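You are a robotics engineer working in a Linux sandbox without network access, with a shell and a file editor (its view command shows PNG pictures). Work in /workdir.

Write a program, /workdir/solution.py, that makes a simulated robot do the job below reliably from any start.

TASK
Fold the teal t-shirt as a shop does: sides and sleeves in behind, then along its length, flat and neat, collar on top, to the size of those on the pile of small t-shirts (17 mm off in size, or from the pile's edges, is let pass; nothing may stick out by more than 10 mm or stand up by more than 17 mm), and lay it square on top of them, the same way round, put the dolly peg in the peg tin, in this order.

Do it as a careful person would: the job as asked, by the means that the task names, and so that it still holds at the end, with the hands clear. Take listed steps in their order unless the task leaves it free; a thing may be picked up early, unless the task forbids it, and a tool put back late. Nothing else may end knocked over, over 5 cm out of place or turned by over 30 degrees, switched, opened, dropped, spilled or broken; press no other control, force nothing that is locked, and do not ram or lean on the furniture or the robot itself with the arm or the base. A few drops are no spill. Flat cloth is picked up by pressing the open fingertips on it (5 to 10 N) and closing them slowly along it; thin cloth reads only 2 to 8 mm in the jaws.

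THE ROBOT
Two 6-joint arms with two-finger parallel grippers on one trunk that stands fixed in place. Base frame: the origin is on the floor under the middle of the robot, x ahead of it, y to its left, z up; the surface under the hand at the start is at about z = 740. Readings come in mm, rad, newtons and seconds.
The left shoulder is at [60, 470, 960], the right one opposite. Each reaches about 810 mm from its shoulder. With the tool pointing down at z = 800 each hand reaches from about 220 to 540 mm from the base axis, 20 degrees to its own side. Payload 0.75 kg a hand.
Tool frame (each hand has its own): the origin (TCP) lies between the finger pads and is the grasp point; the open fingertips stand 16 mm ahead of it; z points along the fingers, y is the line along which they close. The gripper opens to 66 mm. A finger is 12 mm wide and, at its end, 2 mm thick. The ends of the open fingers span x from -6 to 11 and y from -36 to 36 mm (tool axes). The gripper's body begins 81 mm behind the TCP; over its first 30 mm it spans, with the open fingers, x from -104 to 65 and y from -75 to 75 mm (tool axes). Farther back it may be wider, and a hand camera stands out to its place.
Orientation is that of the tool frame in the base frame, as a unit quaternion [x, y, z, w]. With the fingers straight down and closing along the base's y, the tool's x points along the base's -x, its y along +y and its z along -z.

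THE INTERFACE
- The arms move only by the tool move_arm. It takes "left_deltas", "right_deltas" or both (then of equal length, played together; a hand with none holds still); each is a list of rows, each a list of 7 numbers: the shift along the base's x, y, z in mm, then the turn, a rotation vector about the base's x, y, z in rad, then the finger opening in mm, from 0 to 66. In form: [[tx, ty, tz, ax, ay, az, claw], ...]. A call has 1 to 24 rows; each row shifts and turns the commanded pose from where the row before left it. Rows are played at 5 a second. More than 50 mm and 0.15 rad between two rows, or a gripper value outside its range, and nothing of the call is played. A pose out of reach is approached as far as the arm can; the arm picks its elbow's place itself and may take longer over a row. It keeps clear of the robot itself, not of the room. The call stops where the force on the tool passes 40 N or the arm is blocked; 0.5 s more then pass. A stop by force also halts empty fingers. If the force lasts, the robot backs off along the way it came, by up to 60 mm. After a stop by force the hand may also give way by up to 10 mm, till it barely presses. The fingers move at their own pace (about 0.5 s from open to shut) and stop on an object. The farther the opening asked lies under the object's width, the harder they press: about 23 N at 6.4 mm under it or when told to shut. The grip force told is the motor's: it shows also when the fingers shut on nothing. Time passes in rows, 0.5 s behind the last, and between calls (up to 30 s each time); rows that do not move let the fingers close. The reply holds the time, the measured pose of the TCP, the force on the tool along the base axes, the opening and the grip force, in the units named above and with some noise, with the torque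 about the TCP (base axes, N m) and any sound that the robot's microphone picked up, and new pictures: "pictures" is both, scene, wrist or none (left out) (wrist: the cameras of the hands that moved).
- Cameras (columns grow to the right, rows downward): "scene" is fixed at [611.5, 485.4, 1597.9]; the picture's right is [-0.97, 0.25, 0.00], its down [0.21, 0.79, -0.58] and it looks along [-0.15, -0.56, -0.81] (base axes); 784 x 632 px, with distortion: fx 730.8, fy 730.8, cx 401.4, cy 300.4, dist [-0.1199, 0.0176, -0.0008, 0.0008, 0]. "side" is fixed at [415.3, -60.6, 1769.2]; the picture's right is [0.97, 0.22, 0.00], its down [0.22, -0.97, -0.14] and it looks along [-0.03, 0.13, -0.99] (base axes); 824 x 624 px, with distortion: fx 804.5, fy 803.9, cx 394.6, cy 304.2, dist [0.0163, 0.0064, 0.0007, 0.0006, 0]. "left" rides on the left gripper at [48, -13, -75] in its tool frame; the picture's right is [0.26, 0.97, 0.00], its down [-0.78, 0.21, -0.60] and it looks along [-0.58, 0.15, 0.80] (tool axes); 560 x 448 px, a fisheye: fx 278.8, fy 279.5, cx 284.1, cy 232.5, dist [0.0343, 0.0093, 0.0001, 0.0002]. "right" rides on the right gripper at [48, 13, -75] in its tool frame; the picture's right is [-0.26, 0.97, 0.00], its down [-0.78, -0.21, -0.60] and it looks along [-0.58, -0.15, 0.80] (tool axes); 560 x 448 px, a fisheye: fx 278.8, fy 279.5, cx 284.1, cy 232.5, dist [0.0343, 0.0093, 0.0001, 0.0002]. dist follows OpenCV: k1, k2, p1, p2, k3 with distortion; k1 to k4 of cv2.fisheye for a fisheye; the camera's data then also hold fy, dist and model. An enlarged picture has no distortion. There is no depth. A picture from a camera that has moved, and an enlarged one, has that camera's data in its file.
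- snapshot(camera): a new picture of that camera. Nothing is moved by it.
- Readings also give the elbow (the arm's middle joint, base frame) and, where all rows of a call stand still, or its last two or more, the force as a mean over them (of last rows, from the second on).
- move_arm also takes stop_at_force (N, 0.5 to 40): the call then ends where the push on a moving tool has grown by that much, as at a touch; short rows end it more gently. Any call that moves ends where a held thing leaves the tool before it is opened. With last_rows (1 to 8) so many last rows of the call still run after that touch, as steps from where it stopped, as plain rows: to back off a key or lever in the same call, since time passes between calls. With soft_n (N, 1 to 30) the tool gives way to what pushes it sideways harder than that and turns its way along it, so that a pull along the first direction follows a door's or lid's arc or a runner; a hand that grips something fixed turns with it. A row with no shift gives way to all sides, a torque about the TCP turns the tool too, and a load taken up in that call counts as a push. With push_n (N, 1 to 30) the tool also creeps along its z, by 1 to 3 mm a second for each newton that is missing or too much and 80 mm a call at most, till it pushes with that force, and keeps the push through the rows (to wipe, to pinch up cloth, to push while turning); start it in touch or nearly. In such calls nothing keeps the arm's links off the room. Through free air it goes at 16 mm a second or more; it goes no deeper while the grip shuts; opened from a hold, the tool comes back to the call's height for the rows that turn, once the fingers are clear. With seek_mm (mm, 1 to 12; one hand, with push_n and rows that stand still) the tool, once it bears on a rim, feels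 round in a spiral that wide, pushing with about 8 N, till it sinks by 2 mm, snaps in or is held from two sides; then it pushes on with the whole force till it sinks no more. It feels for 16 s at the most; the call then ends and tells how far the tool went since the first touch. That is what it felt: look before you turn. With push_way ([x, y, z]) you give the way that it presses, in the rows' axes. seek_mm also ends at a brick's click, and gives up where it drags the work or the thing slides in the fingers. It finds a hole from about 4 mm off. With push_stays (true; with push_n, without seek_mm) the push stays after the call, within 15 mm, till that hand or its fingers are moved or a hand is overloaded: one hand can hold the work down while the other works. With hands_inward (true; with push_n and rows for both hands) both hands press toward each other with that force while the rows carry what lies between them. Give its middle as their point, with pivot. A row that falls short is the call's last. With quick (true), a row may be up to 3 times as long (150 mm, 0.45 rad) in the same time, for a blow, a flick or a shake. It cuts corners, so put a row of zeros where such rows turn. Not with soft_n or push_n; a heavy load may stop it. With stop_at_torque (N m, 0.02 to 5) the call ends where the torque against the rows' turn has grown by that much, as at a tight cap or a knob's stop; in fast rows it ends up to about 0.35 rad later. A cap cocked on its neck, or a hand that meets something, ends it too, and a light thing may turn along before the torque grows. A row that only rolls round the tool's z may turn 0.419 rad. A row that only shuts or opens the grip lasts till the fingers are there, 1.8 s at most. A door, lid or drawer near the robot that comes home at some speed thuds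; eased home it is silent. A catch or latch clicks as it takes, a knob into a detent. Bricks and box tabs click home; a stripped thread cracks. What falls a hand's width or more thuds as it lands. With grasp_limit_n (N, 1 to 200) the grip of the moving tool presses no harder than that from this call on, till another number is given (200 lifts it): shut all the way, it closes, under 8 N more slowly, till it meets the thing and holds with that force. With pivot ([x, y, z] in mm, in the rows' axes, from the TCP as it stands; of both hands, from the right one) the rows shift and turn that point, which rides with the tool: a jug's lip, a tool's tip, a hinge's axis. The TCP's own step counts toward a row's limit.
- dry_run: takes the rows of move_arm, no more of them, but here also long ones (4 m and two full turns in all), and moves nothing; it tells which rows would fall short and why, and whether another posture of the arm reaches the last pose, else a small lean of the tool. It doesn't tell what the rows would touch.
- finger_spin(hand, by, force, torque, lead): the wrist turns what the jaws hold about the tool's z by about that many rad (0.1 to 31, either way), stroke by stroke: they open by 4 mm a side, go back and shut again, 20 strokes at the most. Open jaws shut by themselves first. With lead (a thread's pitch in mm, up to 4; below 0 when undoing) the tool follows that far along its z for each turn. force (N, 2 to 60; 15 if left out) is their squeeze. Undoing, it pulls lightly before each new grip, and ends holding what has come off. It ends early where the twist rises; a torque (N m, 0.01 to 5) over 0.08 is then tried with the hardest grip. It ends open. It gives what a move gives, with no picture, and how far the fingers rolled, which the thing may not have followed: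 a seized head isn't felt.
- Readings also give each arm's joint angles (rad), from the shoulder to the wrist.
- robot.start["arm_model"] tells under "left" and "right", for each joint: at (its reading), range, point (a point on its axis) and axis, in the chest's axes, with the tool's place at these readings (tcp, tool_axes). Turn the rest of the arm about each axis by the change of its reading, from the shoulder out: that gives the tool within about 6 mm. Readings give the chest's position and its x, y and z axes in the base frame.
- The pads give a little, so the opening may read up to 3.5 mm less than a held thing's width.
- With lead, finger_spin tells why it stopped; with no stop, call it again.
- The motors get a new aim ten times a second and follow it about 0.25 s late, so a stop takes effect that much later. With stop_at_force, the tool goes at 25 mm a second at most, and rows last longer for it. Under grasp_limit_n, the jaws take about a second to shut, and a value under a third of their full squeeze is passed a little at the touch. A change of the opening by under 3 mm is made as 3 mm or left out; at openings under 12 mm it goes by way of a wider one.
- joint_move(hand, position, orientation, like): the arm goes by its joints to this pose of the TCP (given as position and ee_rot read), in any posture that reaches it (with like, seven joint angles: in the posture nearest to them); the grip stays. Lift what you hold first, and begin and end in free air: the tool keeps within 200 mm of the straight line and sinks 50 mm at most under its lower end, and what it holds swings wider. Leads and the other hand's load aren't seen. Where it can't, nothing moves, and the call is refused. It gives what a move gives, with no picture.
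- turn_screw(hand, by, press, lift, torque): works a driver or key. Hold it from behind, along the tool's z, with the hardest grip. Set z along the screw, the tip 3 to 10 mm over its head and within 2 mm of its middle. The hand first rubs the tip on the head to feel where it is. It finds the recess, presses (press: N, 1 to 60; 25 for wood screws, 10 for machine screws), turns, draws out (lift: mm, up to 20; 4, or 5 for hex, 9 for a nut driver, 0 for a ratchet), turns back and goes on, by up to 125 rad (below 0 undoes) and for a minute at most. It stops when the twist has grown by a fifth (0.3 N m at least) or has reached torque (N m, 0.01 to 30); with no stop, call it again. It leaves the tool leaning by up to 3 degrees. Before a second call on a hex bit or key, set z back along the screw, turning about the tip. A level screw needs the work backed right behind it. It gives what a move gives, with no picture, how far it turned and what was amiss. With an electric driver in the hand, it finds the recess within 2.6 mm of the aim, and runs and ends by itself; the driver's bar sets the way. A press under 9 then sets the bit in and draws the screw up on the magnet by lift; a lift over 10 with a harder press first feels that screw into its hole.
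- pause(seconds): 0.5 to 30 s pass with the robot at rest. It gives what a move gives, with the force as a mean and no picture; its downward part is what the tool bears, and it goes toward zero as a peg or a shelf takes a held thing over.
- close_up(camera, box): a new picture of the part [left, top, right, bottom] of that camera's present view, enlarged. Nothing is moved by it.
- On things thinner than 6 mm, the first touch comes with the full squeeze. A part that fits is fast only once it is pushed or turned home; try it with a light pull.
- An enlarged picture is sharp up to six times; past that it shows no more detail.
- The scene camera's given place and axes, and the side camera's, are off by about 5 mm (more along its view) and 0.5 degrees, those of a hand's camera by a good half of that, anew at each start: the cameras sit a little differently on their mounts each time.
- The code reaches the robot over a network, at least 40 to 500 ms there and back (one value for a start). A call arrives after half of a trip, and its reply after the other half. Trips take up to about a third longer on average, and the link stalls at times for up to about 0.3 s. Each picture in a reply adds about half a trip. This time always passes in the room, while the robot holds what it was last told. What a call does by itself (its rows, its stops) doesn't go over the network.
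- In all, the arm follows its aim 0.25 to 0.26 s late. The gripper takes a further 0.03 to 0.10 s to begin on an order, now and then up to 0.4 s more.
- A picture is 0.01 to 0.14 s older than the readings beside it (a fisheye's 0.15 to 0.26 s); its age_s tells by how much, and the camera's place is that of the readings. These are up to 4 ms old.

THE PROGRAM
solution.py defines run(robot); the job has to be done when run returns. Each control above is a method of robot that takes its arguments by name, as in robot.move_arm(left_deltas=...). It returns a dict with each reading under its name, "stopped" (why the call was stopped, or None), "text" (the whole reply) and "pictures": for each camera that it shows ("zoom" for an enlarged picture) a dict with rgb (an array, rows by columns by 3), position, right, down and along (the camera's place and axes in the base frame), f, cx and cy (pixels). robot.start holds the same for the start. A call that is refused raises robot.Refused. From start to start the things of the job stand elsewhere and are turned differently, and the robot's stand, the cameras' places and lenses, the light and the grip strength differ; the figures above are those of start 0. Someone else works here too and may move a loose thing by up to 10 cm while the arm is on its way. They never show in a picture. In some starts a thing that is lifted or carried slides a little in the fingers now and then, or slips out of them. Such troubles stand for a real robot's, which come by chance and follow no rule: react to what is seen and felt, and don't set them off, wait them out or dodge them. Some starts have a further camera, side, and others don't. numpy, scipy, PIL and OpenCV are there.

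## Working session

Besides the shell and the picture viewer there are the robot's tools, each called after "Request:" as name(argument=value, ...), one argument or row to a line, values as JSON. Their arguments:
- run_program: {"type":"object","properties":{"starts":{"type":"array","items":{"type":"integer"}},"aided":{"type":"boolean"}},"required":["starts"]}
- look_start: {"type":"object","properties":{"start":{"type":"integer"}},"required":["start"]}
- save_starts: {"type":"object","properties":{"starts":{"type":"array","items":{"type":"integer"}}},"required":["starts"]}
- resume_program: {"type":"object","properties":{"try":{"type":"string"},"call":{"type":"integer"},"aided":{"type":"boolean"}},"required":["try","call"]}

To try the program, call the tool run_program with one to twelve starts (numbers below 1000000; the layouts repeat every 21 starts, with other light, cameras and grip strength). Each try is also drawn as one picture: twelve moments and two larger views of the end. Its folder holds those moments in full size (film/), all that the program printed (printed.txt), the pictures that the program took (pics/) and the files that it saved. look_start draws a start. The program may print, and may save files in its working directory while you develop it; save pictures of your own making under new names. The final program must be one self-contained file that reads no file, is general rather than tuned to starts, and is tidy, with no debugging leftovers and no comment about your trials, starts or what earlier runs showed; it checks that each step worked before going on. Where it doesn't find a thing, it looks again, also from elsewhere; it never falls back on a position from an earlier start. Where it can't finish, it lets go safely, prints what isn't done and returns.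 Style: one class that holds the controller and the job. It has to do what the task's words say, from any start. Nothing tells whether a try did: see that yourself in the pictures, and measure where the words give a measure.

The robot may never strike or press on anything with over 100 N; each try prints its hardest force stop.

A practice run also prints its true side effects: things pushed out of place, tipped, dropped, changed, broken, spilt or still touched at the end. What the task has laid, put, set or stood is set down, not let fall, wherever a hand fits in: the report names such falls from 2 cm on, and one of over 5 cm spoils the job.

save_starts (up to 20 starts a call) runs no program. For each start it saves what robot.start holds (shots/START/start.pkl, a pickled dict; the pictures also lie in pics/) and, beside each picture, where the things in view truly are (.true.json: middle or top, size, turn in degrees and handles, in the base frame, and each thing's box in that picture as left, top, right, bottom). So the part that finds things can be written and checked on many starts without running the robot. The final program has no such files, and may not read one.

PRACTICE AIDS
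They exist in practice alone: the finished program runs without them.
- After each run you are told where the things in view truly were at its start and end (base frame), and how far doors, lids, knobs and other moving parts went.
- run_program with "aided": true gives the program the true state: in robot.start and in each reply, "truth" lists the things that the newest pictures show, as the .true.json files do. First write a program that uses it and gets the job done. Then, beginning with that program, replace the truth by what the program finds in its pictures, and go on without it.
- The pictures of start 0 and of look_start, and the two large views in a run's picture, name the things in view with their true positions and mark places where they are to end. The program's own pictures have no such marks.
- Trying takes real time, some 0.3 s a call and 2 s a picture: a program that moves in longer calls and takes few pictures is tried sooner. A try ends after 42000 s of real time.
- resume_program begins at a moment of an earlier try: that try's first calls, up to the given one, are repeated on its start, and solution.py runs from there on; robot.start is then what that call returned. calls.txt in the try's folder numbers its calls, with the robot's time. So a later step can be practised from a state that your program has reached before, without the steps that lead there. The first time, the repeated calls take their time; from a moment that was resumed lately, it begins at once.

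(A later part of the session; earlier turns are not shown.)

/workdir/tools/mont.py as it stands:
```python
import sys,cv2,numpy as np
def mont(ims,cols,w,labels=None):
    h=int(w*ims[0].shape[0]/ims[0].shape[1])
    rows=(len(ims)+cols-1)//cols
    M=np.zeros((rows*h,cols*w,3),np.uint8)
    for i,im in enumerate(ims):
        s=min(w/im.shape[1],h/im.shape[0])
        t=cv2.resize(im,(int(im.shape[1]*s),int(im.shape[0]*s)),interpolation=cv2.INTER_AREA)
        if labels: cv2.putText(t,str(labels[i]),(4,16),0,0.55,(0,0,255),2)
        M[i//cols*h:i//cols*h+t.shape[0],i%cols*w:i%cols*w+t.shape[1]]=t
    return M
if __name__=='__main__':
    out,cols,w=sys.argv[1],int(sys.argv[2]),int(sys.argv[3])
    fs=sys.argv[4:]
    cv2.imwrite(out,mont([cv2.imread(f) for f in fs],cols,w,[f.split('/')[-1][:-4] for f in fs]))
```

```bash
cd /workdir; for f in shots/1/pics/*.true.json; do echo $f; cat $f; echo; done; python3 tools/mont.py view/m1.png 2 900 runs/003_start1/pics/*.png; python3 - <<'E'
import sys; sys.path.insert(0,'tools')
from mont import *
import pickle
ims=[pickle.load(open(f'shots/{i}/start.pkl','rb'))['pictures']['side']['rgb'][:,:,::-1] for i in range(24)]
cv2.imwrite('view/m2.png',mont(ims[:24],6,320,list(range(24))))
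E
```

```text
shots/1/pics/000_left.true.json
{"time_s": 0.0, "things": [{"name": "teal t-shirt", "centre": [397.0, -360.0, 766.0], "corners": [[335.0, -440.0, 771.0], [498.0, -449.0, 747.0], [428.0, -250.0, 748.0], [284.0, -327.0, 745.0]], "top_z": 813.0, "own_corners": [[414.0, -366.0, 741.0], [379.0, -309.0, 741.0], [357.0, -274.0, 745.0], [464.0, -432.0, 741.0]], "lies_open": 0.24, "neck": [394.0, -245.0, 741.0], "box": [-48, -34, 116, 175]}, {"name": "dolly peg", "centre": [321.0, -199.0, 747.0], "size": [15.0, 107.0, 15.0], "yaw": -173.0, "tilt": 0, "foot_top_z": [740.0, 755.0], "box": [49, 17, 145, 66]}, {"name": "peg tin", "top": [542.0, -46.0, 744.0], "size": [94.0, 144.0], "yaw": -109.0}, {"name": "peg tin", "centre": [542.0, -46.0, 765.0], "size": [100.0, 150.0, 50.0], "yaw": -109.0, "tilt": 0, "foot_top_z": [740.0, 790.0], "box": [158, 169, 266, 292]}, {"name": "folded orange t-shirt", "centre": [374.0, -682.0, 792.0], "size": [189.0, 229.0, 21.0], "yaw": -95.0, "tilt": 0, "foot_top_z": [782.0, 802.0]}, {"name": "folded grey t-shirt", "centre": [385.0, -688.0, 771.0], "size": [189.0, 229.0, 21.0], "yaw": -94.0, "tilt": 0, "foot_top_z": [758.0, 783.0]}, {"name": "folded yellow t-shirt", "centre": [379.0, -684.0, 750.0], "size": [189.0, 229.0, 21.0], "yaw": -96.0, "tilt": 0, "foot_top_z": [738.0, 762.0]}]}
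shots/1/pics/000_right.true.json
{"time_s": 0.0, "things": [{"name": "teal t-shirt", "centre": [397.0, -360.0, 766.0], "corners": [[335.0, -440.0, 771.0], [498.0, -449.0, 747.0], [428.0, -250.0, 748.0], [284.0, -327.0, 745.0]], "top_z": 813.0, "own_corners": [[414.0, -366.0, 741.0], [379.0, -309.0, 741.0], [357.0, -274.0, 745.0], [464.0, -432.0, 741.0]], "lies_open": 0.24, "neck": [394.0, -245.0, 741.0], "box": [297, 16, 488, 207]}, {"name": "dolly peg", "centre": [321.0, -199.0, 747.0], "size": [15.0, 107.0, 15.0], "yaw": -173.0, "tilt": 0, "foot_top_z": [740.0, 755.0], "box": [444, 21, 531, 84]}, {"name": "peg tin", "top": [542.0, -46.0, 744.0], "size": [94.0, 144.0], "yaw": -109.0}, {"name": "peg tin", "centre": [542.0, -46.0, 765.0], "size": [100.0, 150.0, 50.0], "yaw": -109.0, "tilt": 0, "foot_top_z": [740.0, 790.0], "box": [521, 137, 593, 194]}, {"name": "folded orange t-shirt", "centre": [374.0, -682.0, 792.0], "size": [189.0, 229.0, 21.0], "yaw": -95.0, "tilt": 0, "foot_top_z": [782.0, 802.0], "box": [41, 61, 208, 242]}, {"name": "folded grey t-shirt", "centre": [385.0, -688.0, 771.0], "size": [189.0, 229.0, 21.0], "yaw": -94.0, "tilt": 0, "foot_top_z": [758.0, 783.0], "box": [137, 66, 220, 237]}, {"name": "folded yellow t-shirt", "centre": [379.0, -684.0, 750.0], "size": [189.0, 229.0, 21.0], "yaw": -96.0, "tilt": 0, "foot_top_z": [738.0, 762.0], "box": [140, 60, 223, 210]}]}
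shots/1/pics/000_scene.true.json
{"time_s": 0.0, "things": [{"name": "teal t-shirt", "centre": [397.0, -360.0, 766.0], "corners": [[335.0, -440.0, 771.0], [498.0, -449.0, 747.0], [428.0, -250.0, 748.0], [284.0, -327.0, 745.0]], "top_z": 813.0, "own_corners": [[414.0, -366.0, 741.0], [379.0, -309.0, 741.0], [357.0, -274.0, 745.0], [464.0, -432.0, 741.0]], "lies_open": 0.24, "neck": [394.0, -245.0, 741.0], "box": [406, 374, 618, 517]}, {"name": "dolly peg", "centre": [321.0, -199.0, 747.0], "size": [15.0, 107.0, 15.0], "yaw": -173.0, "tilt": 0, "foot_top_z": [740.0, 755.0], "box": [334, 439, 423, 465]}, {"name": "peg tin", "top": [542.0, -46.0, 744.0], "size": [94.0, 144.0], "yaw": -109.0}, {"name": "peg tin", "centre": [542.0, -46.0, 765.0], "size": [100.0, 150.0, 50.0], "yaw": -109.0, "tilt": 0, "foot_top_z": [740.0, 790.0], "box": [268, 222, 386, 334]}, {"name": "folded orange t-shirt", "centre": [374.0, -682.0, 792.0], "size": [189.0, 229.0, 21.0], "yaw": -95.0, "tilt": 0, "foot_top_z": [782.0, 802.0], "box": [781, 428, 823, 487]}, {"name": "folded grey t-shirt", "centre": [385.0, -688.0, 771.0], "size": [189.0, 229.0, 21.0], "yaw": -94.0, "tilt": 0, "foot_top_z": [758.0, 783.0]}, {"name": "folded yellow t-shirt", "centre": [379.0, -684.0, 750.0], "size": [189.0, 229.0, 21.0], "yaw": -96.0, "tilt": 0, "foot_top_z": [738.0, 762.0]}]}
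shots/1/pics/000_side.true.json
{"time_s": 0.0, "things": [{"name": "teal t-shirt", "centre": [397.0, -360.0, 766.0], "corners": [[335.0, -440.0, 771.0], [498.0, -449.0, 747.0], [428.0, -250.0, 748.0], [284.0, -327.0, 745.0]], "top_z": 813.0, "own_corners": [[414.0, -366.0, 741.0], [379.0, -309.0, 741.0], [357.0, -274.0, 745.0], [464.0, -432.0, 741.0]], "lies_open": 0.24, "neck": [394.0, -245.0, 741.0], "box": [155, 218, 327, 343]}, {"name": "dolly peg", "centre": [321.0, -199.0, 747.0], "size": [15.0, 107.0, 15.0], "yaw": -173.0, "tilt": 0, "foot_top_z": [740.0, 755.0], "box": [321, 288, 383, 327]}, {"name": "peg tin", "top": [542.0, -46.0, 744.0], "size": [94.0, 144.0], "yaw": -109.0}, {"name": "peg tin", "centre": [542.0, -46.0, 765.0], "size": [100.0, 150.0, 50.0], "yaw": -109.0, "tilt": 0, "foot_top_z": [740.0, 790.0], "box": [279, 432, 396, 544]}, {"name": "folded orange t-shirt", "centre": [374.0, -682.0, 792.0], "size": [189.0, 229.0, 21.0], "yaw": -95.0, "tilt": 0, "foot_top_z": [782.0, 802.0], "box": [8, 68, 172, 221]}, {"name": "folded grey t-shirt", "centre": [385.0, -688.0, 771.0], "size": [189.0, 229.0, 21.0], "yaw": -94.0, "tilt": 0, "foot_top_z": [758.0, 783.0], "box": [51, 166, 142, 228]}, {"name": "folded yellow t-shirt", "centre": [379.0, -684.0, 750.0], "size": [189.0, 229.0, 21.0], "yaw": -96.0, "tilt": 0, "foot_top_z": [738.0, 762.0], "box": [71, 131, 177, 231]}]}
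```

View /workdir/view/m1.png

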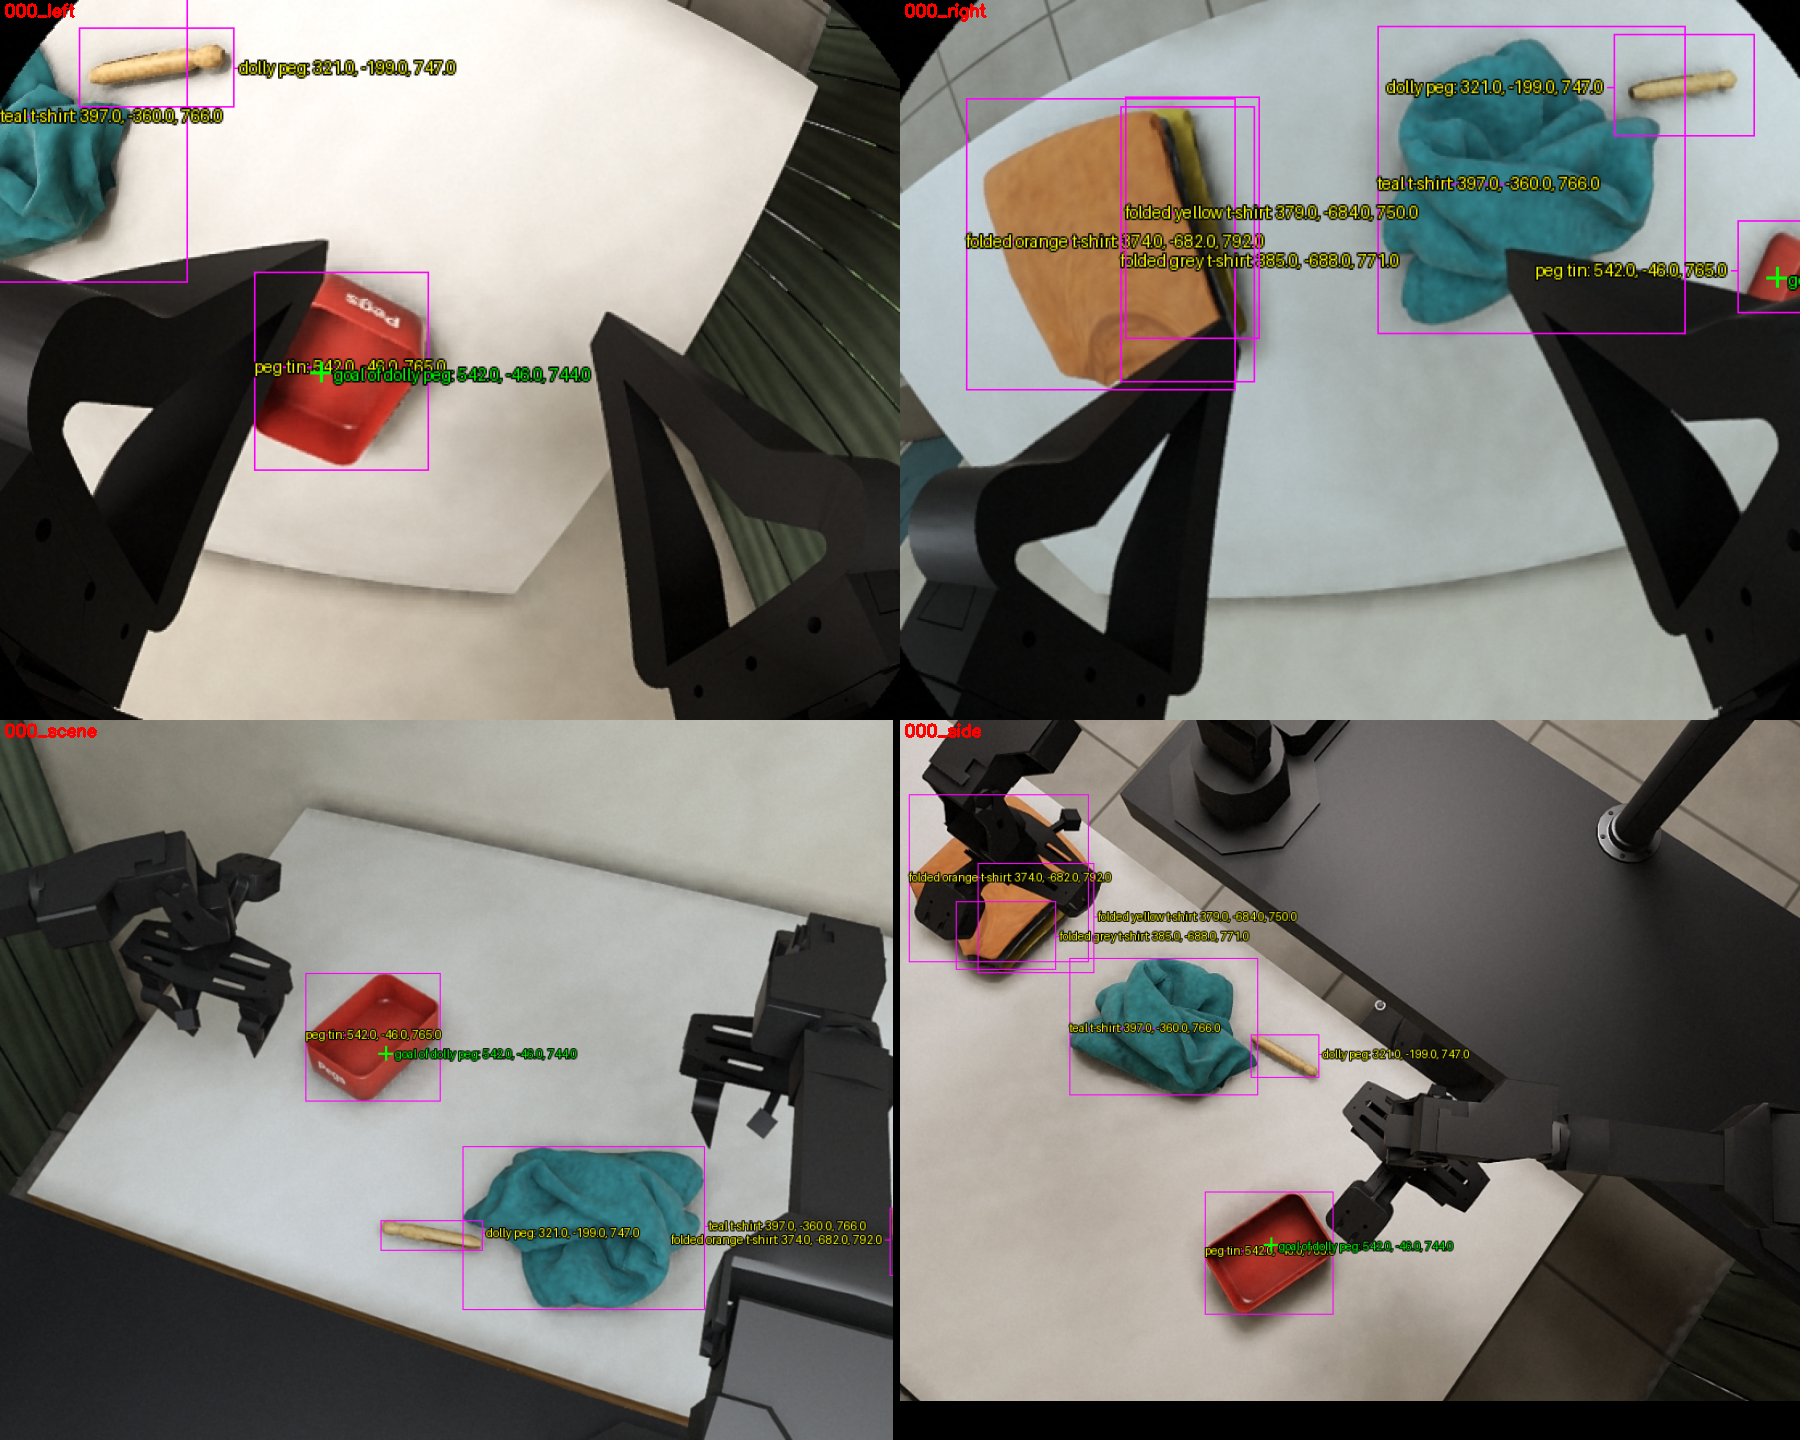

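View /workdir/view/m2.png

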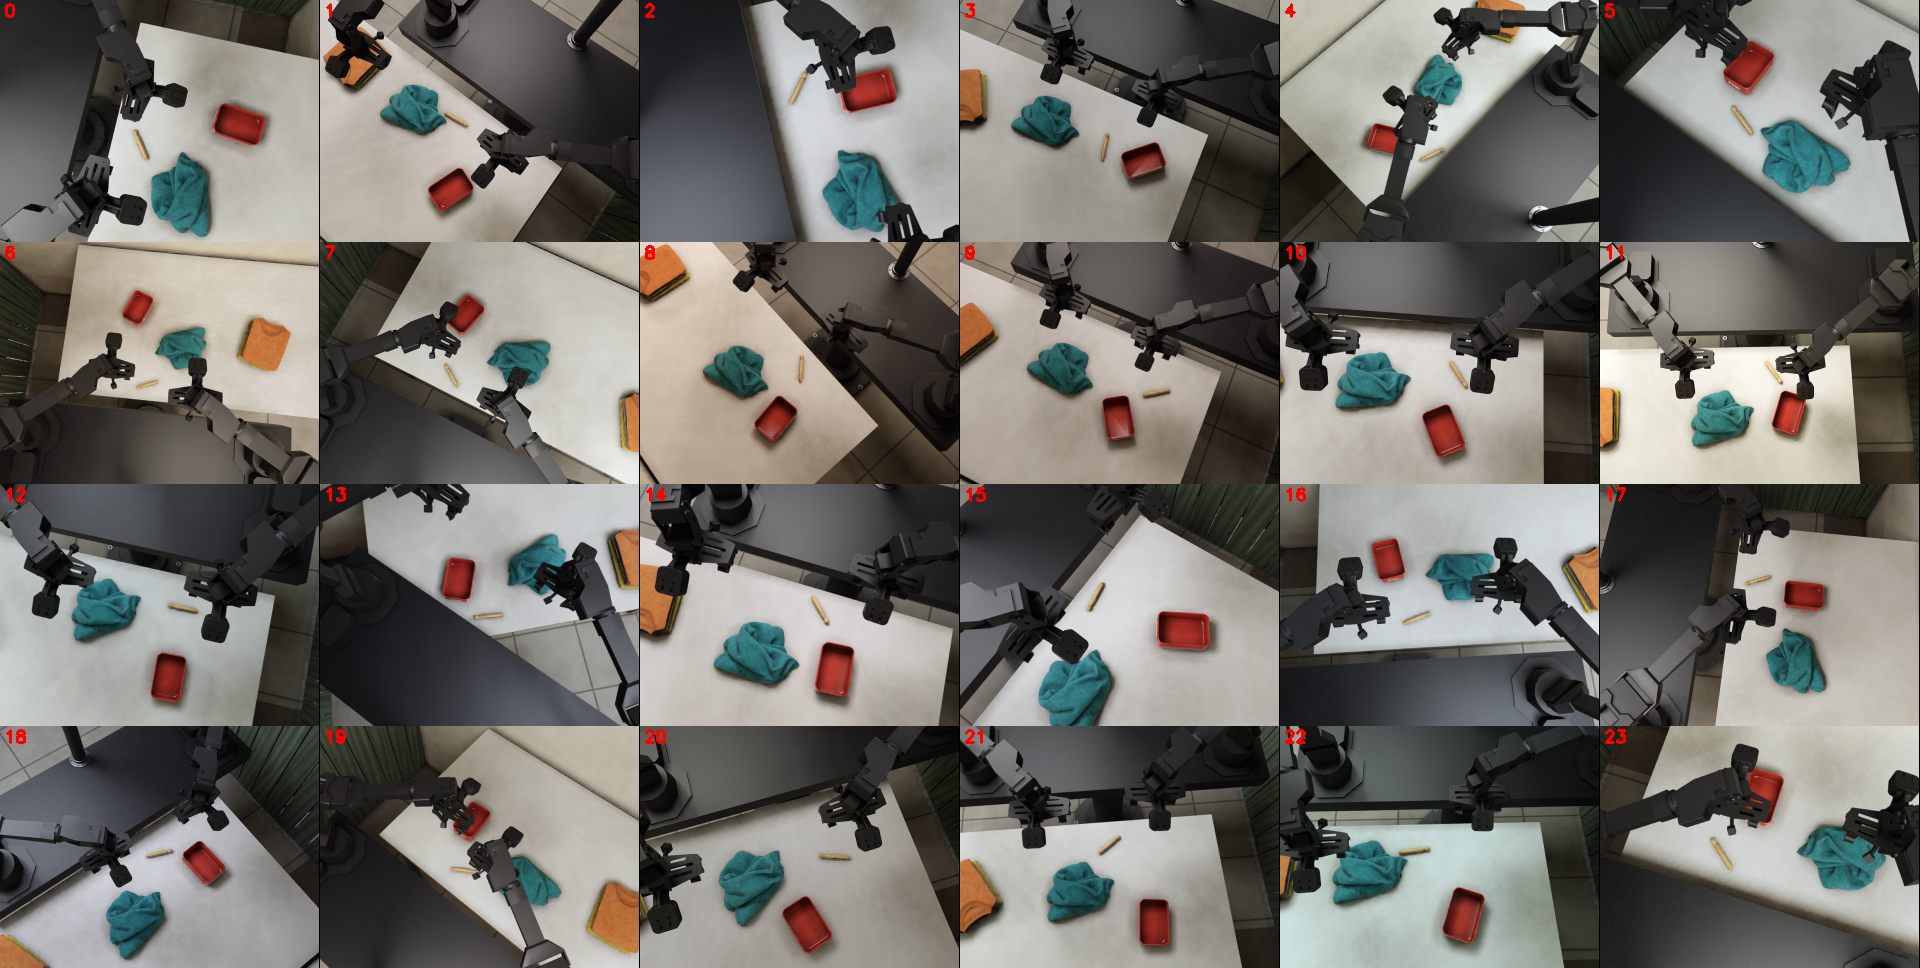

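```bash
cd /workdir; cat > solution.py <<'E'
import numpy as np, time, os, json
from scipy.spatial.transform import Rotation as Rot
def run(robot):
    print(os.getcwd(), [a for a in dir(robot) if not a.startswith('_')])
    s=robot.start
    print(s.keys())
    sh=[t for t in s['truth'] if t['name']=='teal t-shirt'][0]
    print(s['truth'])
    cur=np.array(s['right_position'])
    def go(p,g,**k):
        nonlocal cur
        d=np.array(p)-cur; n=int(np.ceil(np.linalg.norm(d)/k.pop('step',40)))
        t=time.time()
        r=robot.move_arm(right_deltas=[[*(d/n),0,0,0,g]]*n,**k)
        cur=np.array(p,float)
        print('real',time.time()-t,r['text'])
        return r
    c=np.array(sh['centre'])
    go([c[0]-20,c[1]-20,900],66,pictures='both')
    go([c[0]-20,c[1]-20,775],66,pictures='both')
    t=time.time()
    r=robot.move_arm(right_deltas=[[0,0,0,0,0,0,g] for g in (50,35,20,10,0,0)],pictures='both')
    print('real',time.time()-t,r['text'])
    r=go([c[0]-120,c[1]-20,1200],0,pictures='both')
    print(r.keys(), r['pictures'].keys(), r['truth'])
    t=time.time()
    r=robot.pause(seconds=3)
    print('real',time.time()-t,r['text'], r.get('truth'))
    t=time.time()
    r=robot.snapshot(camera='left')
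    print('real',time.time()-t,r['text'], r.get('truth'))
E
```

```text
(no output)
```

Request:
run_program(
  starts=[0],
  aided=true,
)

```text
start 0: the program ran to its end; ended at 18 s after 6 calls; force stops 0; side effects: child tee is still touched; picture: runs/004_start0/film.png
truly, at the start (base frame, mm): teal t-shirt middle [537.0, -149.0, 766.0], its own corners (two of the hem, then the upper outer ends) [[555.0, -156.0, 741.0], [524.0, -97.0, 741.0], [503.0, -60.0, 745.0], [600.0, -225.0, 741.0]], the middle of its top edge [542.0, -34.0, 741.0], 24% lying open; dolly peg middle [365.0, -16.0, 747.0], turned -144.0 degrees; peg tin top [659.0, 114.0, 744.0], turned -96.0 degrees; peg tin middle [659.0, 114.0, 765.0], turned -96.0 degrees
truly, at the end (base frame, mm): teal t-shirt middle [461.0, -162.0, 1051.0], its own corners (two of the hem, then the upper outer ends) [[468.0, -213.0, 894.0], [444.0, -145.0, 967.0], [425.0, -134.0, 1009.0], [519.0, -210.0, 1010.0]], the middle of its top edge [469.0, -83.0, 993.0], 14% lying open; dolly peg middle [365.0, -16.0, 747.0], turned -144.0 degrees; peg tin top [659.0, 114.0, 744.0], turned -96.0 degrees; peg tin middle [659.0, 114.0, 765.0], turned -96.0 degrees
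': [659.0, 114.0, 744.0], 'size': [94.0, 144.0], 'yaw': -96.0}, {'name': 'peg tin', 'centre': [659.0, 114.0, 765.0], 'size': [100.0, 150.0, 50.0], 'yaw': -96.0, 'tilt': 0, 'foot_top_z': [740.0, 790.0]}]
real 27.276676893234253 time_s: 17.6
left_position: [342.0, 90.2, 969.0]
left_ee_rot: [0.001, 1.0, 0.005, -0.004]
left_wrist_force: [-0.9, -0.7, 1.0]
left_mean force: [0.24, -0.76, 0.68]
left_ft_torque: [0.15, 0.04, -0.02]
left_finger_gap: 66.1
left_gripper_force: 0.1
left_joint angles: [0.932, 0.426, 0.0, 1.278, 0.002, 1.452, 0.929]
left_elbow: [166.0, 326.9, 1208.8]
right_position: [433.6, -171.2, 1128.9]
right_ee_rot: [0.002, 1.0, -0.003, -0.003]
right_wrist_force: [-4.7, -4.1, -4.0]
right_mean force: [-4.97, -4.6, -3.39]
right_ft_torque: [0.1, -0.17, -0.01]
right_finger_gap: 7.0
right_gripper_force: 18.5
right_joint angles: [0.674, 0.686, 0.0, 0.265, 0.002, 2.201, 0.677]
right_elbow: [243.8, -322.9, 1155.1]
chest position: [0.1, -0.1, 959.9]
chest axes: [[1.0, 0.0, 0.0], [0.0, 1.0, 0.0], [0.0, 0.0, 1.0]] [{'name': 'teal t-shirt', 'centre': [461.0, -162.0, 1051.0], 'corners': [[463.0, -248.0, 1027.0], [532.0, -239.0, 1019.0], [497.0, -83.0, 1019.0], [371.0, -112.0, 1010.0]], 'top_z': 1144.0, 'own_corners': [[468.0, -213.0, 894.0], [444.0, -145.0, 967.0], [425.0, -134.0, 1009.0], [519.0, -210.0, 1010.0]], 'lies_open': 0.14, 'neck': [469.0, -83.0, 993.0]}, {'name': 'dolly peg', 'centre': [365.0, -16.0, 747.0], 'size': [15.0, 107.0, 15.0], 'yaw': -144.0, 'tilt': 0, 'foot_top_z': [740.0, 755.0]}, {'name': 'peg tin', 'top': [659.0, 114.0, 744.0], 'size': [94.0, 144.0], 'yaw': -96.0}, {'name': 'peg tin', 'centre': [659.0, 114.0, 765.0], 'size': [100.0, 150.0, 50.0], 'yaw': -96.0, 'tilt': 0, 'foot_top_z': [740.0, 790.0]}]
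real 2.041086196899414 taken [{'name': 'teal t-shirt', 'centre': [461.0, -162.0, 1051.0], 'corners': [[460.0, -247.0, 1016.0], [532.0, -239.0, 1019.0], [497.0, -83.0, 1019.0], [371.0, -112.0, 1010.0]], 'top_z': 1144.0, 'own_corners': [[468.0, -213.0, 894.0], [444.0, -145.0, 967.0], [425.0, -134.0, 1009.0], [519.0, -210.0, 1010.0]], 'lies_open': 0.14, 'neck': [469.0, -83.0, 993.0]}, {'name': 'dolly peg', 'centre': [365.0, -16.0, 747.0], 'size': [15.0, 107.0, 15.0], 'yaw': -144.0, 'tilt': 0, 'foot_top_z': [740.0, 755.0]}, {'name': 'peg tin', 'top': [659.0, 114.0, 744.0], 'size': [94.0, 144.0], 'yaw': -96.0}, {'name': 'peg tin', 'centre': [659.0, 114.0, 765.0], 'size': [100.0, 150.0, 50.0], 'yaw': -96.0, 'tilt': 0, 'foot_top_z': [740.0, 790.0]}]
```

```bash
cd /workdir; ls -R runs/004_start0; cat runs/004_start0/calls.txt; head -3 runs/004_start0/printed.txt | cut -c1-600; grep -E "^real|right_position|right_wrist|right_finger" runs/004_start0/printed.txt | cut -c1-100
```

```text
runs/004_start0:
calls.txt
film
film.png
pics
printed.txt
solution.py

runs/004_start0/film:
00_0s.png
01_0s.png
02_2s.png
03_2s.png
04_4s.png
05_4s.png
06_11s.png
07_11s.png
08_14s.png
09_14s.png
10_18s.png
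11_18s.png

runs/004_start0/pics:
000_left.json
000_left.png
000_right.json
000_right.png
000_scene.json
000_scene.png
000_side.json
000_side.png
001_right.json
001_right.png
001_scene.json
001_scene.png
002_right.json
002_right.png
002_scene.json
002_scene.png
003_right.json
003_right.png
003_scene.json
003_scene.png
004_right.json
004_right.png
004_scene.json
004_scene.png
006_left.json
006_left.png
1 2.0 s move_arm
2 3.6 s move_arm
3 11.1 s move_arm
4 13.9 s move_arm
5 17.6 s pause
6 17.8 s snapshot
/workdir/runs/004_start0 ['Refused', 'start']
dict_keys(['stopped', 'text', 'time_s', 'left_position', 'left_ee_rot', 'left_wrist_force', 'left_ft_torque', 'left_finger_gap', 'left_gripper_force', 'left_joint angles', 'left_elbow', 'right_position', 'right_ee_rot', 'right_wrist_force', 'right_ft_torque', 'right_finger_gap', 'right_gripper_force', 'right_joint angles', 'right_elbow', 'chest position', 'chest axes', 'truth', 'pictures', 'arm_model'])
[{'name': 'teal t-shirt', 'centre': [537.0, -149.0, 766.0], 'corners': [[465.0, -220.0, 763.0], [632.0, -245.0, 747.0], [577.0, -41.0, 748.0], [428.0, -108.0, 745.0]], 'top_z': 813.0, 'own_corners': [[555.0, -156.0, 741.0], [524.0, -97.0, 741.0], [503.0, -60.0, 745.0], [600.0, -225.0, 741.0]], 'lies_open': 0.24, 'neck': [542.0, -34.0, 741.0]}, {'name': 'dolly peg', 'centre': [365.0, -16.0, 747.0], 'size': [15.0, 107.0, 15.0], 'yaw': -144.0, 'tilt': 0, 'foot_top_z': [740.0, 755.0]}, {'name': 'peg tin', 'top': [659.0, 114.0, 744.0], 'size': [94.0, 144.0], 'yaw': -96.0}, {'name': 'peg tin', 'cent
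dict_keys(['stopped', 'text', 'time_s', 'left_position', 'left_ee_rot', 'left_wrist_force', 'left_ft
real 4.3861095905303955 time_s: 2.0
right_position: [511.7, -168.3, 898.5]
right_wrist_force: [-11.9, -7.3, -1.0]
right_finger_gap: 66.1
real 8.64476490020752 time_s: 3.6
right_position: [515.4, -168.9, 780.9]
right_wrist_force: [2.2, 2.0, 4.0]
right_finger_gap: 66.1
real 109.37228536605835 time_s: 11.1
right_position: [515.0, -170.4, 777.2]
right_wrist_force: [3.8, 2.8, 3.7]
right_finger_gap: 7.2
real 42.13105297088623 time_s: 13.9
right_position: [433.6, -171.1, 1128.7]
right_wrist_force: [-5.8, -4.8, -3.8]
right_finger_gap: 7.0
dict_keys(['stopped', 'text', 'time_s', 'left_position', 'left_ee_rot', 'left_wrist_force', 'left_ft
real 27.276676893234253 time_s: 17.6
right_position: [433.6, -171.2, 1128.9]
right_wrist_force: [-4.7, -4.1, -4.0]
right_finger_gap: 7.0
real 2.041086196899414 taken [{'name': 'teal t-shirt', 'centre': [461.0, -162.0, 1051.0], 'corners':
```

View /workdir/runs/004_start0/film.png

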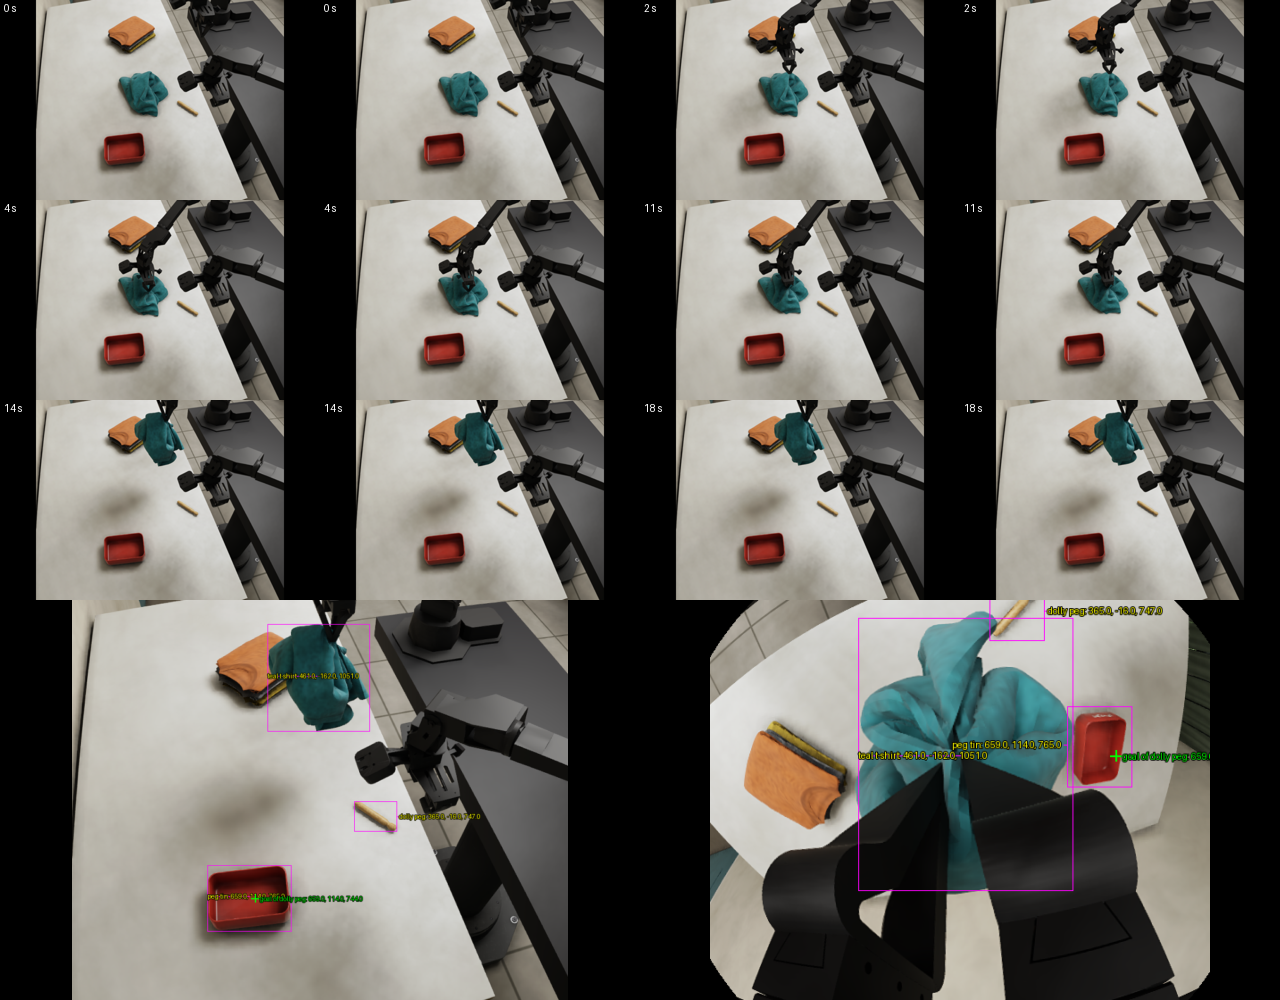

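```bash
cd /workdir; python3 tools/mont.py view/m1.png 2 840 runs/004_start0/pics/00{1,2,3}_right.png runs/004_start0/pics/006_left.png
```

```text
(no output)
```

View /workdir/view/m1.png

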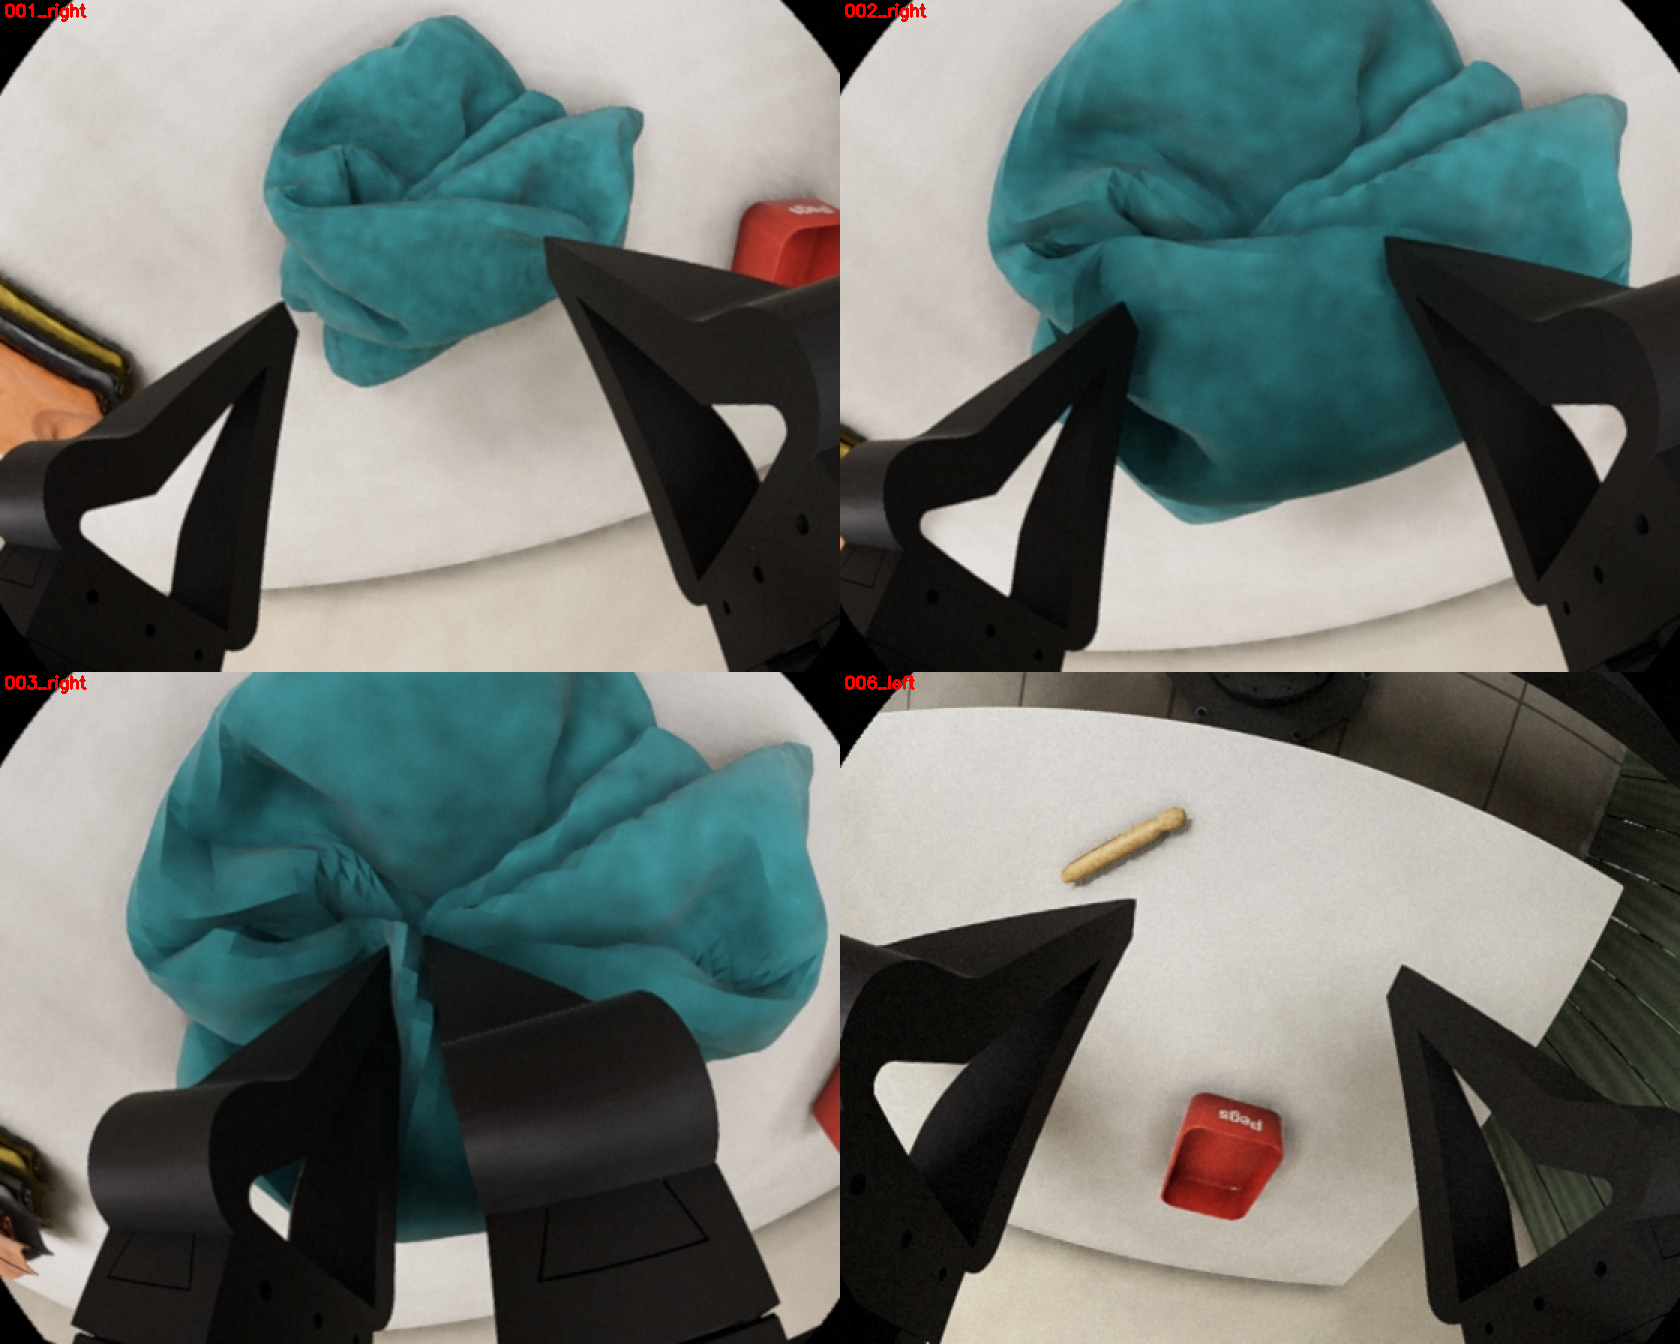

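```bash
cd /workdir; cat > lib.py <<'E'
import numpy as np, time, pickle, cv2
from scipy.spatial.transform import Rotation as Rot
np.set_printoptions(precision=1,suppress=True,linewidth=200)
TABLE=740.
SH={'left':np.array([60,470,960.]),'right':np.array([60,-470,960.])}
A=lambda *a: np.array(a,float)
def unit(v): v=np.asarray(v,float); return v/max(np.linalg.norm(v),1e-9)
def toolR(yaw,tilt=0.,roll=0.):
    f=A(np.cos(yaw),np.sin(yaw),0); y=A(-f[1],f[0],0); z=np.sin(tilt)*f-np.cos(tilt)*A(0,0,1)
    return np.column_stack([np.cross(y,z),y,z])@Rot.from_rotvec([0,0,roll]).as_matrix()
def radial(h,p): d=np.asarray(p)[:2]-SH[h][:2]; return np.arctan2(d[1],d[0])
def ik(h,p,R):
    """returns slack (mm of spare reach), wrist pitch, roll6, shoulder, forearm roll"""
    w=p-199.7*R[:,2]-SH[h]; d=np.linalg.norm(w); r=np.hypot(w[0],w[1])
    L1,L2=305.9,300.
    dd=min(d,L1+L2-.01)
    el=np.arctan2(w[2],r)
    a1=el+np.arccos(np.clip((L1*L1+dd*dd-L2*L2)/(2*L1*dd),-1,1)); a2=el-np.arccos(np.clip((L2*L2+dd*dd-L1*L1)/(2*L2*dd),-1,1))
    f=A(w[0]/r,w[1]/r,0); fore=np.cos(a2)*f+A(0,0,np.sin(a2))
    pitch=np.arccos(np.clip(fore@R[:,2],-1,1))
    ax=unit(np.cross(fore,R[:,2])); lat=A(-f[1],f[0],0)
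    q4=np.arctan2(np.cross(lat,ax)@fore,lat@ax)
    q6=np.arctan2(np.cross(ax,R[:,1])@R[:,2],ax@R[:,1])
    return L1+L2-d,pitch,q6,np.pi/2-a1,q4
def ok(h,p,R,m=10):
    s,pi,q6,q2,q4=ik(h,p,R)
    return s>m and .25<pi<2.12 and abs(q6)<2.95 and -1.7<q2<1.2 and abs(q4)<1.9
def easy(h,p,t0=0.,yaw=None,m=15):
    yaw=radial(h,p) if yaw is None else yaw
    for t in np.arange(t0,2.0,.04):
        R=toolR(yaw,t)
        if ok(h,p,R,m): return R
    return toolR(yaw,1.2)
class Bot:
    def __init__(s,robot):
        s.r=robot; s.last=robot.start; s.log=[]; s.cmd={}; s.grip={}; s.n=0; s.t0=time.time(); s.truth={}
        s.note(robot.start,'start',{},0)
        for h in SH: s.sync(h); s.grip[h]=66. if s.last[h+'_finger_gap']>60 else (0. if s.last[h+'_gripper_force']>5 else s.last[h+'_finger_gap'])
    def pose(s,h): return np.array(s.last[h+'_position']),Rot.from_quat(s.last[h+'_ee_rot']).as_matrix()
    def sync(s,h): s.cmd[h]=s.pose(h)
    def note(s,r,name,kw,dt):
        if 'left_position' in r: s.last=r
        for t in r.get('truth',[]) or []: s.truth[t['name']+('_top' if 'top' in t else '')]=t
        e={k:v for k,v in r.items() if k!='pictures'}; e['call']=(name,kw); e['n']=s.n; e['dt']=dt; e['cmd']=dict(s.cmd)
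        s.log.append(e); pickle.dump(s.log,open('log.pkl','wb'))
    def call(s,name,**kw):
        t=time.time(); r=getattr(s.r,name)(**kw); s.n+=1; s.note(r,name,kw,time.time()-t)
        if name=='move_arm':
            o=f"#{s.n} t={r['time_s']} real={time.time()-t:.0f} {r['stopped'] or ''}"
            for h in SH:
                if h+'_deltas' in kw: o+=f" {h[0]}:{np.array(r[h+'_position'])} e={np.array(r[h+'_position'])-s.cmd[h][0]} F={np.array(r[h+'_wrist_force'])} gap={r[h+'_finger_gap']}"
            print(o,flush=True)
        return r
    def path(s,W,step=45,rot=.14,**kw):
        """W: hand -> list of (p,R,grip) waypoints (same length for both); None keeps"""
        rows={h:[] for h in W}; cur={h:s.cmd[h] for h in W}; ends={h:[] for h in W}
        for i in range(len(next(iter(W.values())))):
            seg={}; n=1
            for h in W:
                p,R,g=W[h][i][:3]; p=cur[h][0] if p is None else np.array(p,float); R=cur[h][1] if R is None else R
                if g is not None: s.grip[h]=g
                d=p-cur[h][0]; a=Rot.from_matrix(R@cur[h][1].T).as_rotvec(); seg[h]=(d,a,cur[h]); cur[h]=(p,R)
                st=W[h][i][3] if len(W[h][i])>3 else step
                n=max(n,int(np.ceil(max(np.linalg.norm(d)/st,np.linalg.norm(a)/rot)-1e-6)))
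            for h in W:
                d,a,c=seg[h]
                rows[h]+=[[*map(float,d/n),*map(float,a/n),float(s.grip[h])]]*n
                ends[h]+=[(c[0]+d*(k+1)/n,Rot.from_rotvec(a*(k+1)/n).as_matrix()@c[1]) for k in range(n)]
        N=len(next(iter(rows.values()))); pics=kw.pop('pictures',None)
        for i in range(0,N,24):
            k=dict(kw)
            if pics and i+24>=N: k['pictures']=pics
            for h in W: k[h+'_deltas']=rows[h][i:i+24]; s.cmd[h]=ends[h][min(i+24,N)-1]
            r=s.call('move_arm',**k)
            if r['stopped'] or 'push_n' in kw:
                print('   ',[l for l in r['text'].split('\n') if not l.startswith(('left_','right_','chest','time'))])
                for h in W: s.sync(h)
                if r['stopped']: break
        return r
    def go(s,h,p=None,R=None,g=None,**kw): return s.path({h:[(p,R,g)]},**kw)
    def snap(s,*cams):
        return [s.call('snapshot',camera=c)['pictures'][c] for c in cams if c in s.r.start['pictures'] or c in SH or c=='scene']
    def shirt(s):
        t=s.truth['teal t-shirt']; print('   shirt',t['own_corners'],t['neck'],t['lies_open'],t['top_z']); return np.array(t['own_corners']+[t['neck']])
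E
cat > solution.py <<'E'
import sys; sys.path.insert(0,'/workdir')
from lib import *
PARK={'left':A(330,480,1050),'right':A(330,-560,1080)}
def pinch(b,h,xy,yaw=None,pic=True,g=66):
    p=A(xy[0],xy[1],TABLE+16)
    R=easy(h,p+A(0,0,100),yaw=yaw); tip=A(xy[0],xy[1],TABLE)
    b.path({h:[(tip-R[:,2]*16+A(0,0,130),R,g),(tip-R[:,2]*16+A(0,0,14),R,g,35)]},pictures='wrist')
    r=b.call('move_arm',**{h+'_deltas':[[0,0,0,0,0,0,g]]*2+[[0,0,0,0,0,0,0]]},push_n=6,pictures='wrist'); b.sync(h); b.grip[h]=0
    print([l for l in r['text'].split('\n') if not l.startswith(('left_','right_','chest','time'))])
def hang(b,h,xy,z=1380):
    p=b.cmd[h][0]; W=[]
    for u in (.25,.5,.75,1):
        q=A(*(p[:2]+(np.array(xy)-p[:2])*u),p[2]+(z-p[2])*u); W.append((q,easy(h,q,t0=1.3*u*u),None))
    b.path({h:W},pictures='scene')
def lay(b,h,xy):
    p=b.cmd[h][0]; W=[]
    for u in (.25,.5,.75,1):
        q=A(*(p[:2]+(np.array(xy)-p[:2])*u),p[2]+(800-p[2])*u); W.append((q,easy(h,q,t0=1.3*(1-u)**2),None))
    b.path({h:W},pictures='scene')
def run(robot):
    b=Bot(robot); K=b.shirt(); t=b.truth['teal t-shirt']; c=np.array(t['centre'])
    var={(537,-149):0,(494,-134):1,(522,-88):2,(408,-205):3}[tuple(int(v) for v in c[:2])]
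    b.path({h:[(PARK[h],easy(h,PARK[h]),66)] for h in SH}); b.snap('scene','side')
    for h,sg in (('left',1),('right',-1)):
        for p,yaw,tilt,roll in [((330,150,1100),None,0,0),((330,150,1100),0,0,0),((330,150,950),0,0,0),((430,250,950),None,.3,0),((300,250,1080),None,-.2,0),((400,50,1200),None,.6,0),((400,50,1200),None,.6,1.3*sg),((400,50,1200),None,.6,2.6*sg),((450,150,1100),None,.3,2.6*sg),((450,150,1100),None,.3,1.3*sg),((330,150,1100),None,0,0)]:
            p=A(p[0],p[1]*sg,p[2]); R=toolR(radial(h,p) if yaw is None else yaw,tilt,roll)
            if not ok(h,p,R,3): print('skip',p,ik(h,p,R)); continue
            b.go(h,p,R); b.snap(h)
        b.go(h,PARK[h],easy(h,PARK[h]))
    tip=[K[4],np.array(t['corners'][1]),np.array(t['corners'][3]),np.array(t['corners'][0])][var]
    xy=tip[:2]+unit(c[:2]-tip[:2])*(3 if var==0 else 15)
    pinch(b,'right',xy)
    hang(b,'right',(380,-60))
    p=A(300,330,1050); b.go('left',p,toolR(-1.3,.7)); b.snap('left','side'); b.shirt()
    lay(b,'right',(400,-560)); 
    p=A(330,150,1100); b.go('left',p,easy('left',p)); b.snap('left','side','scene'); b.shirt()
E
```

```text
(no output)
```

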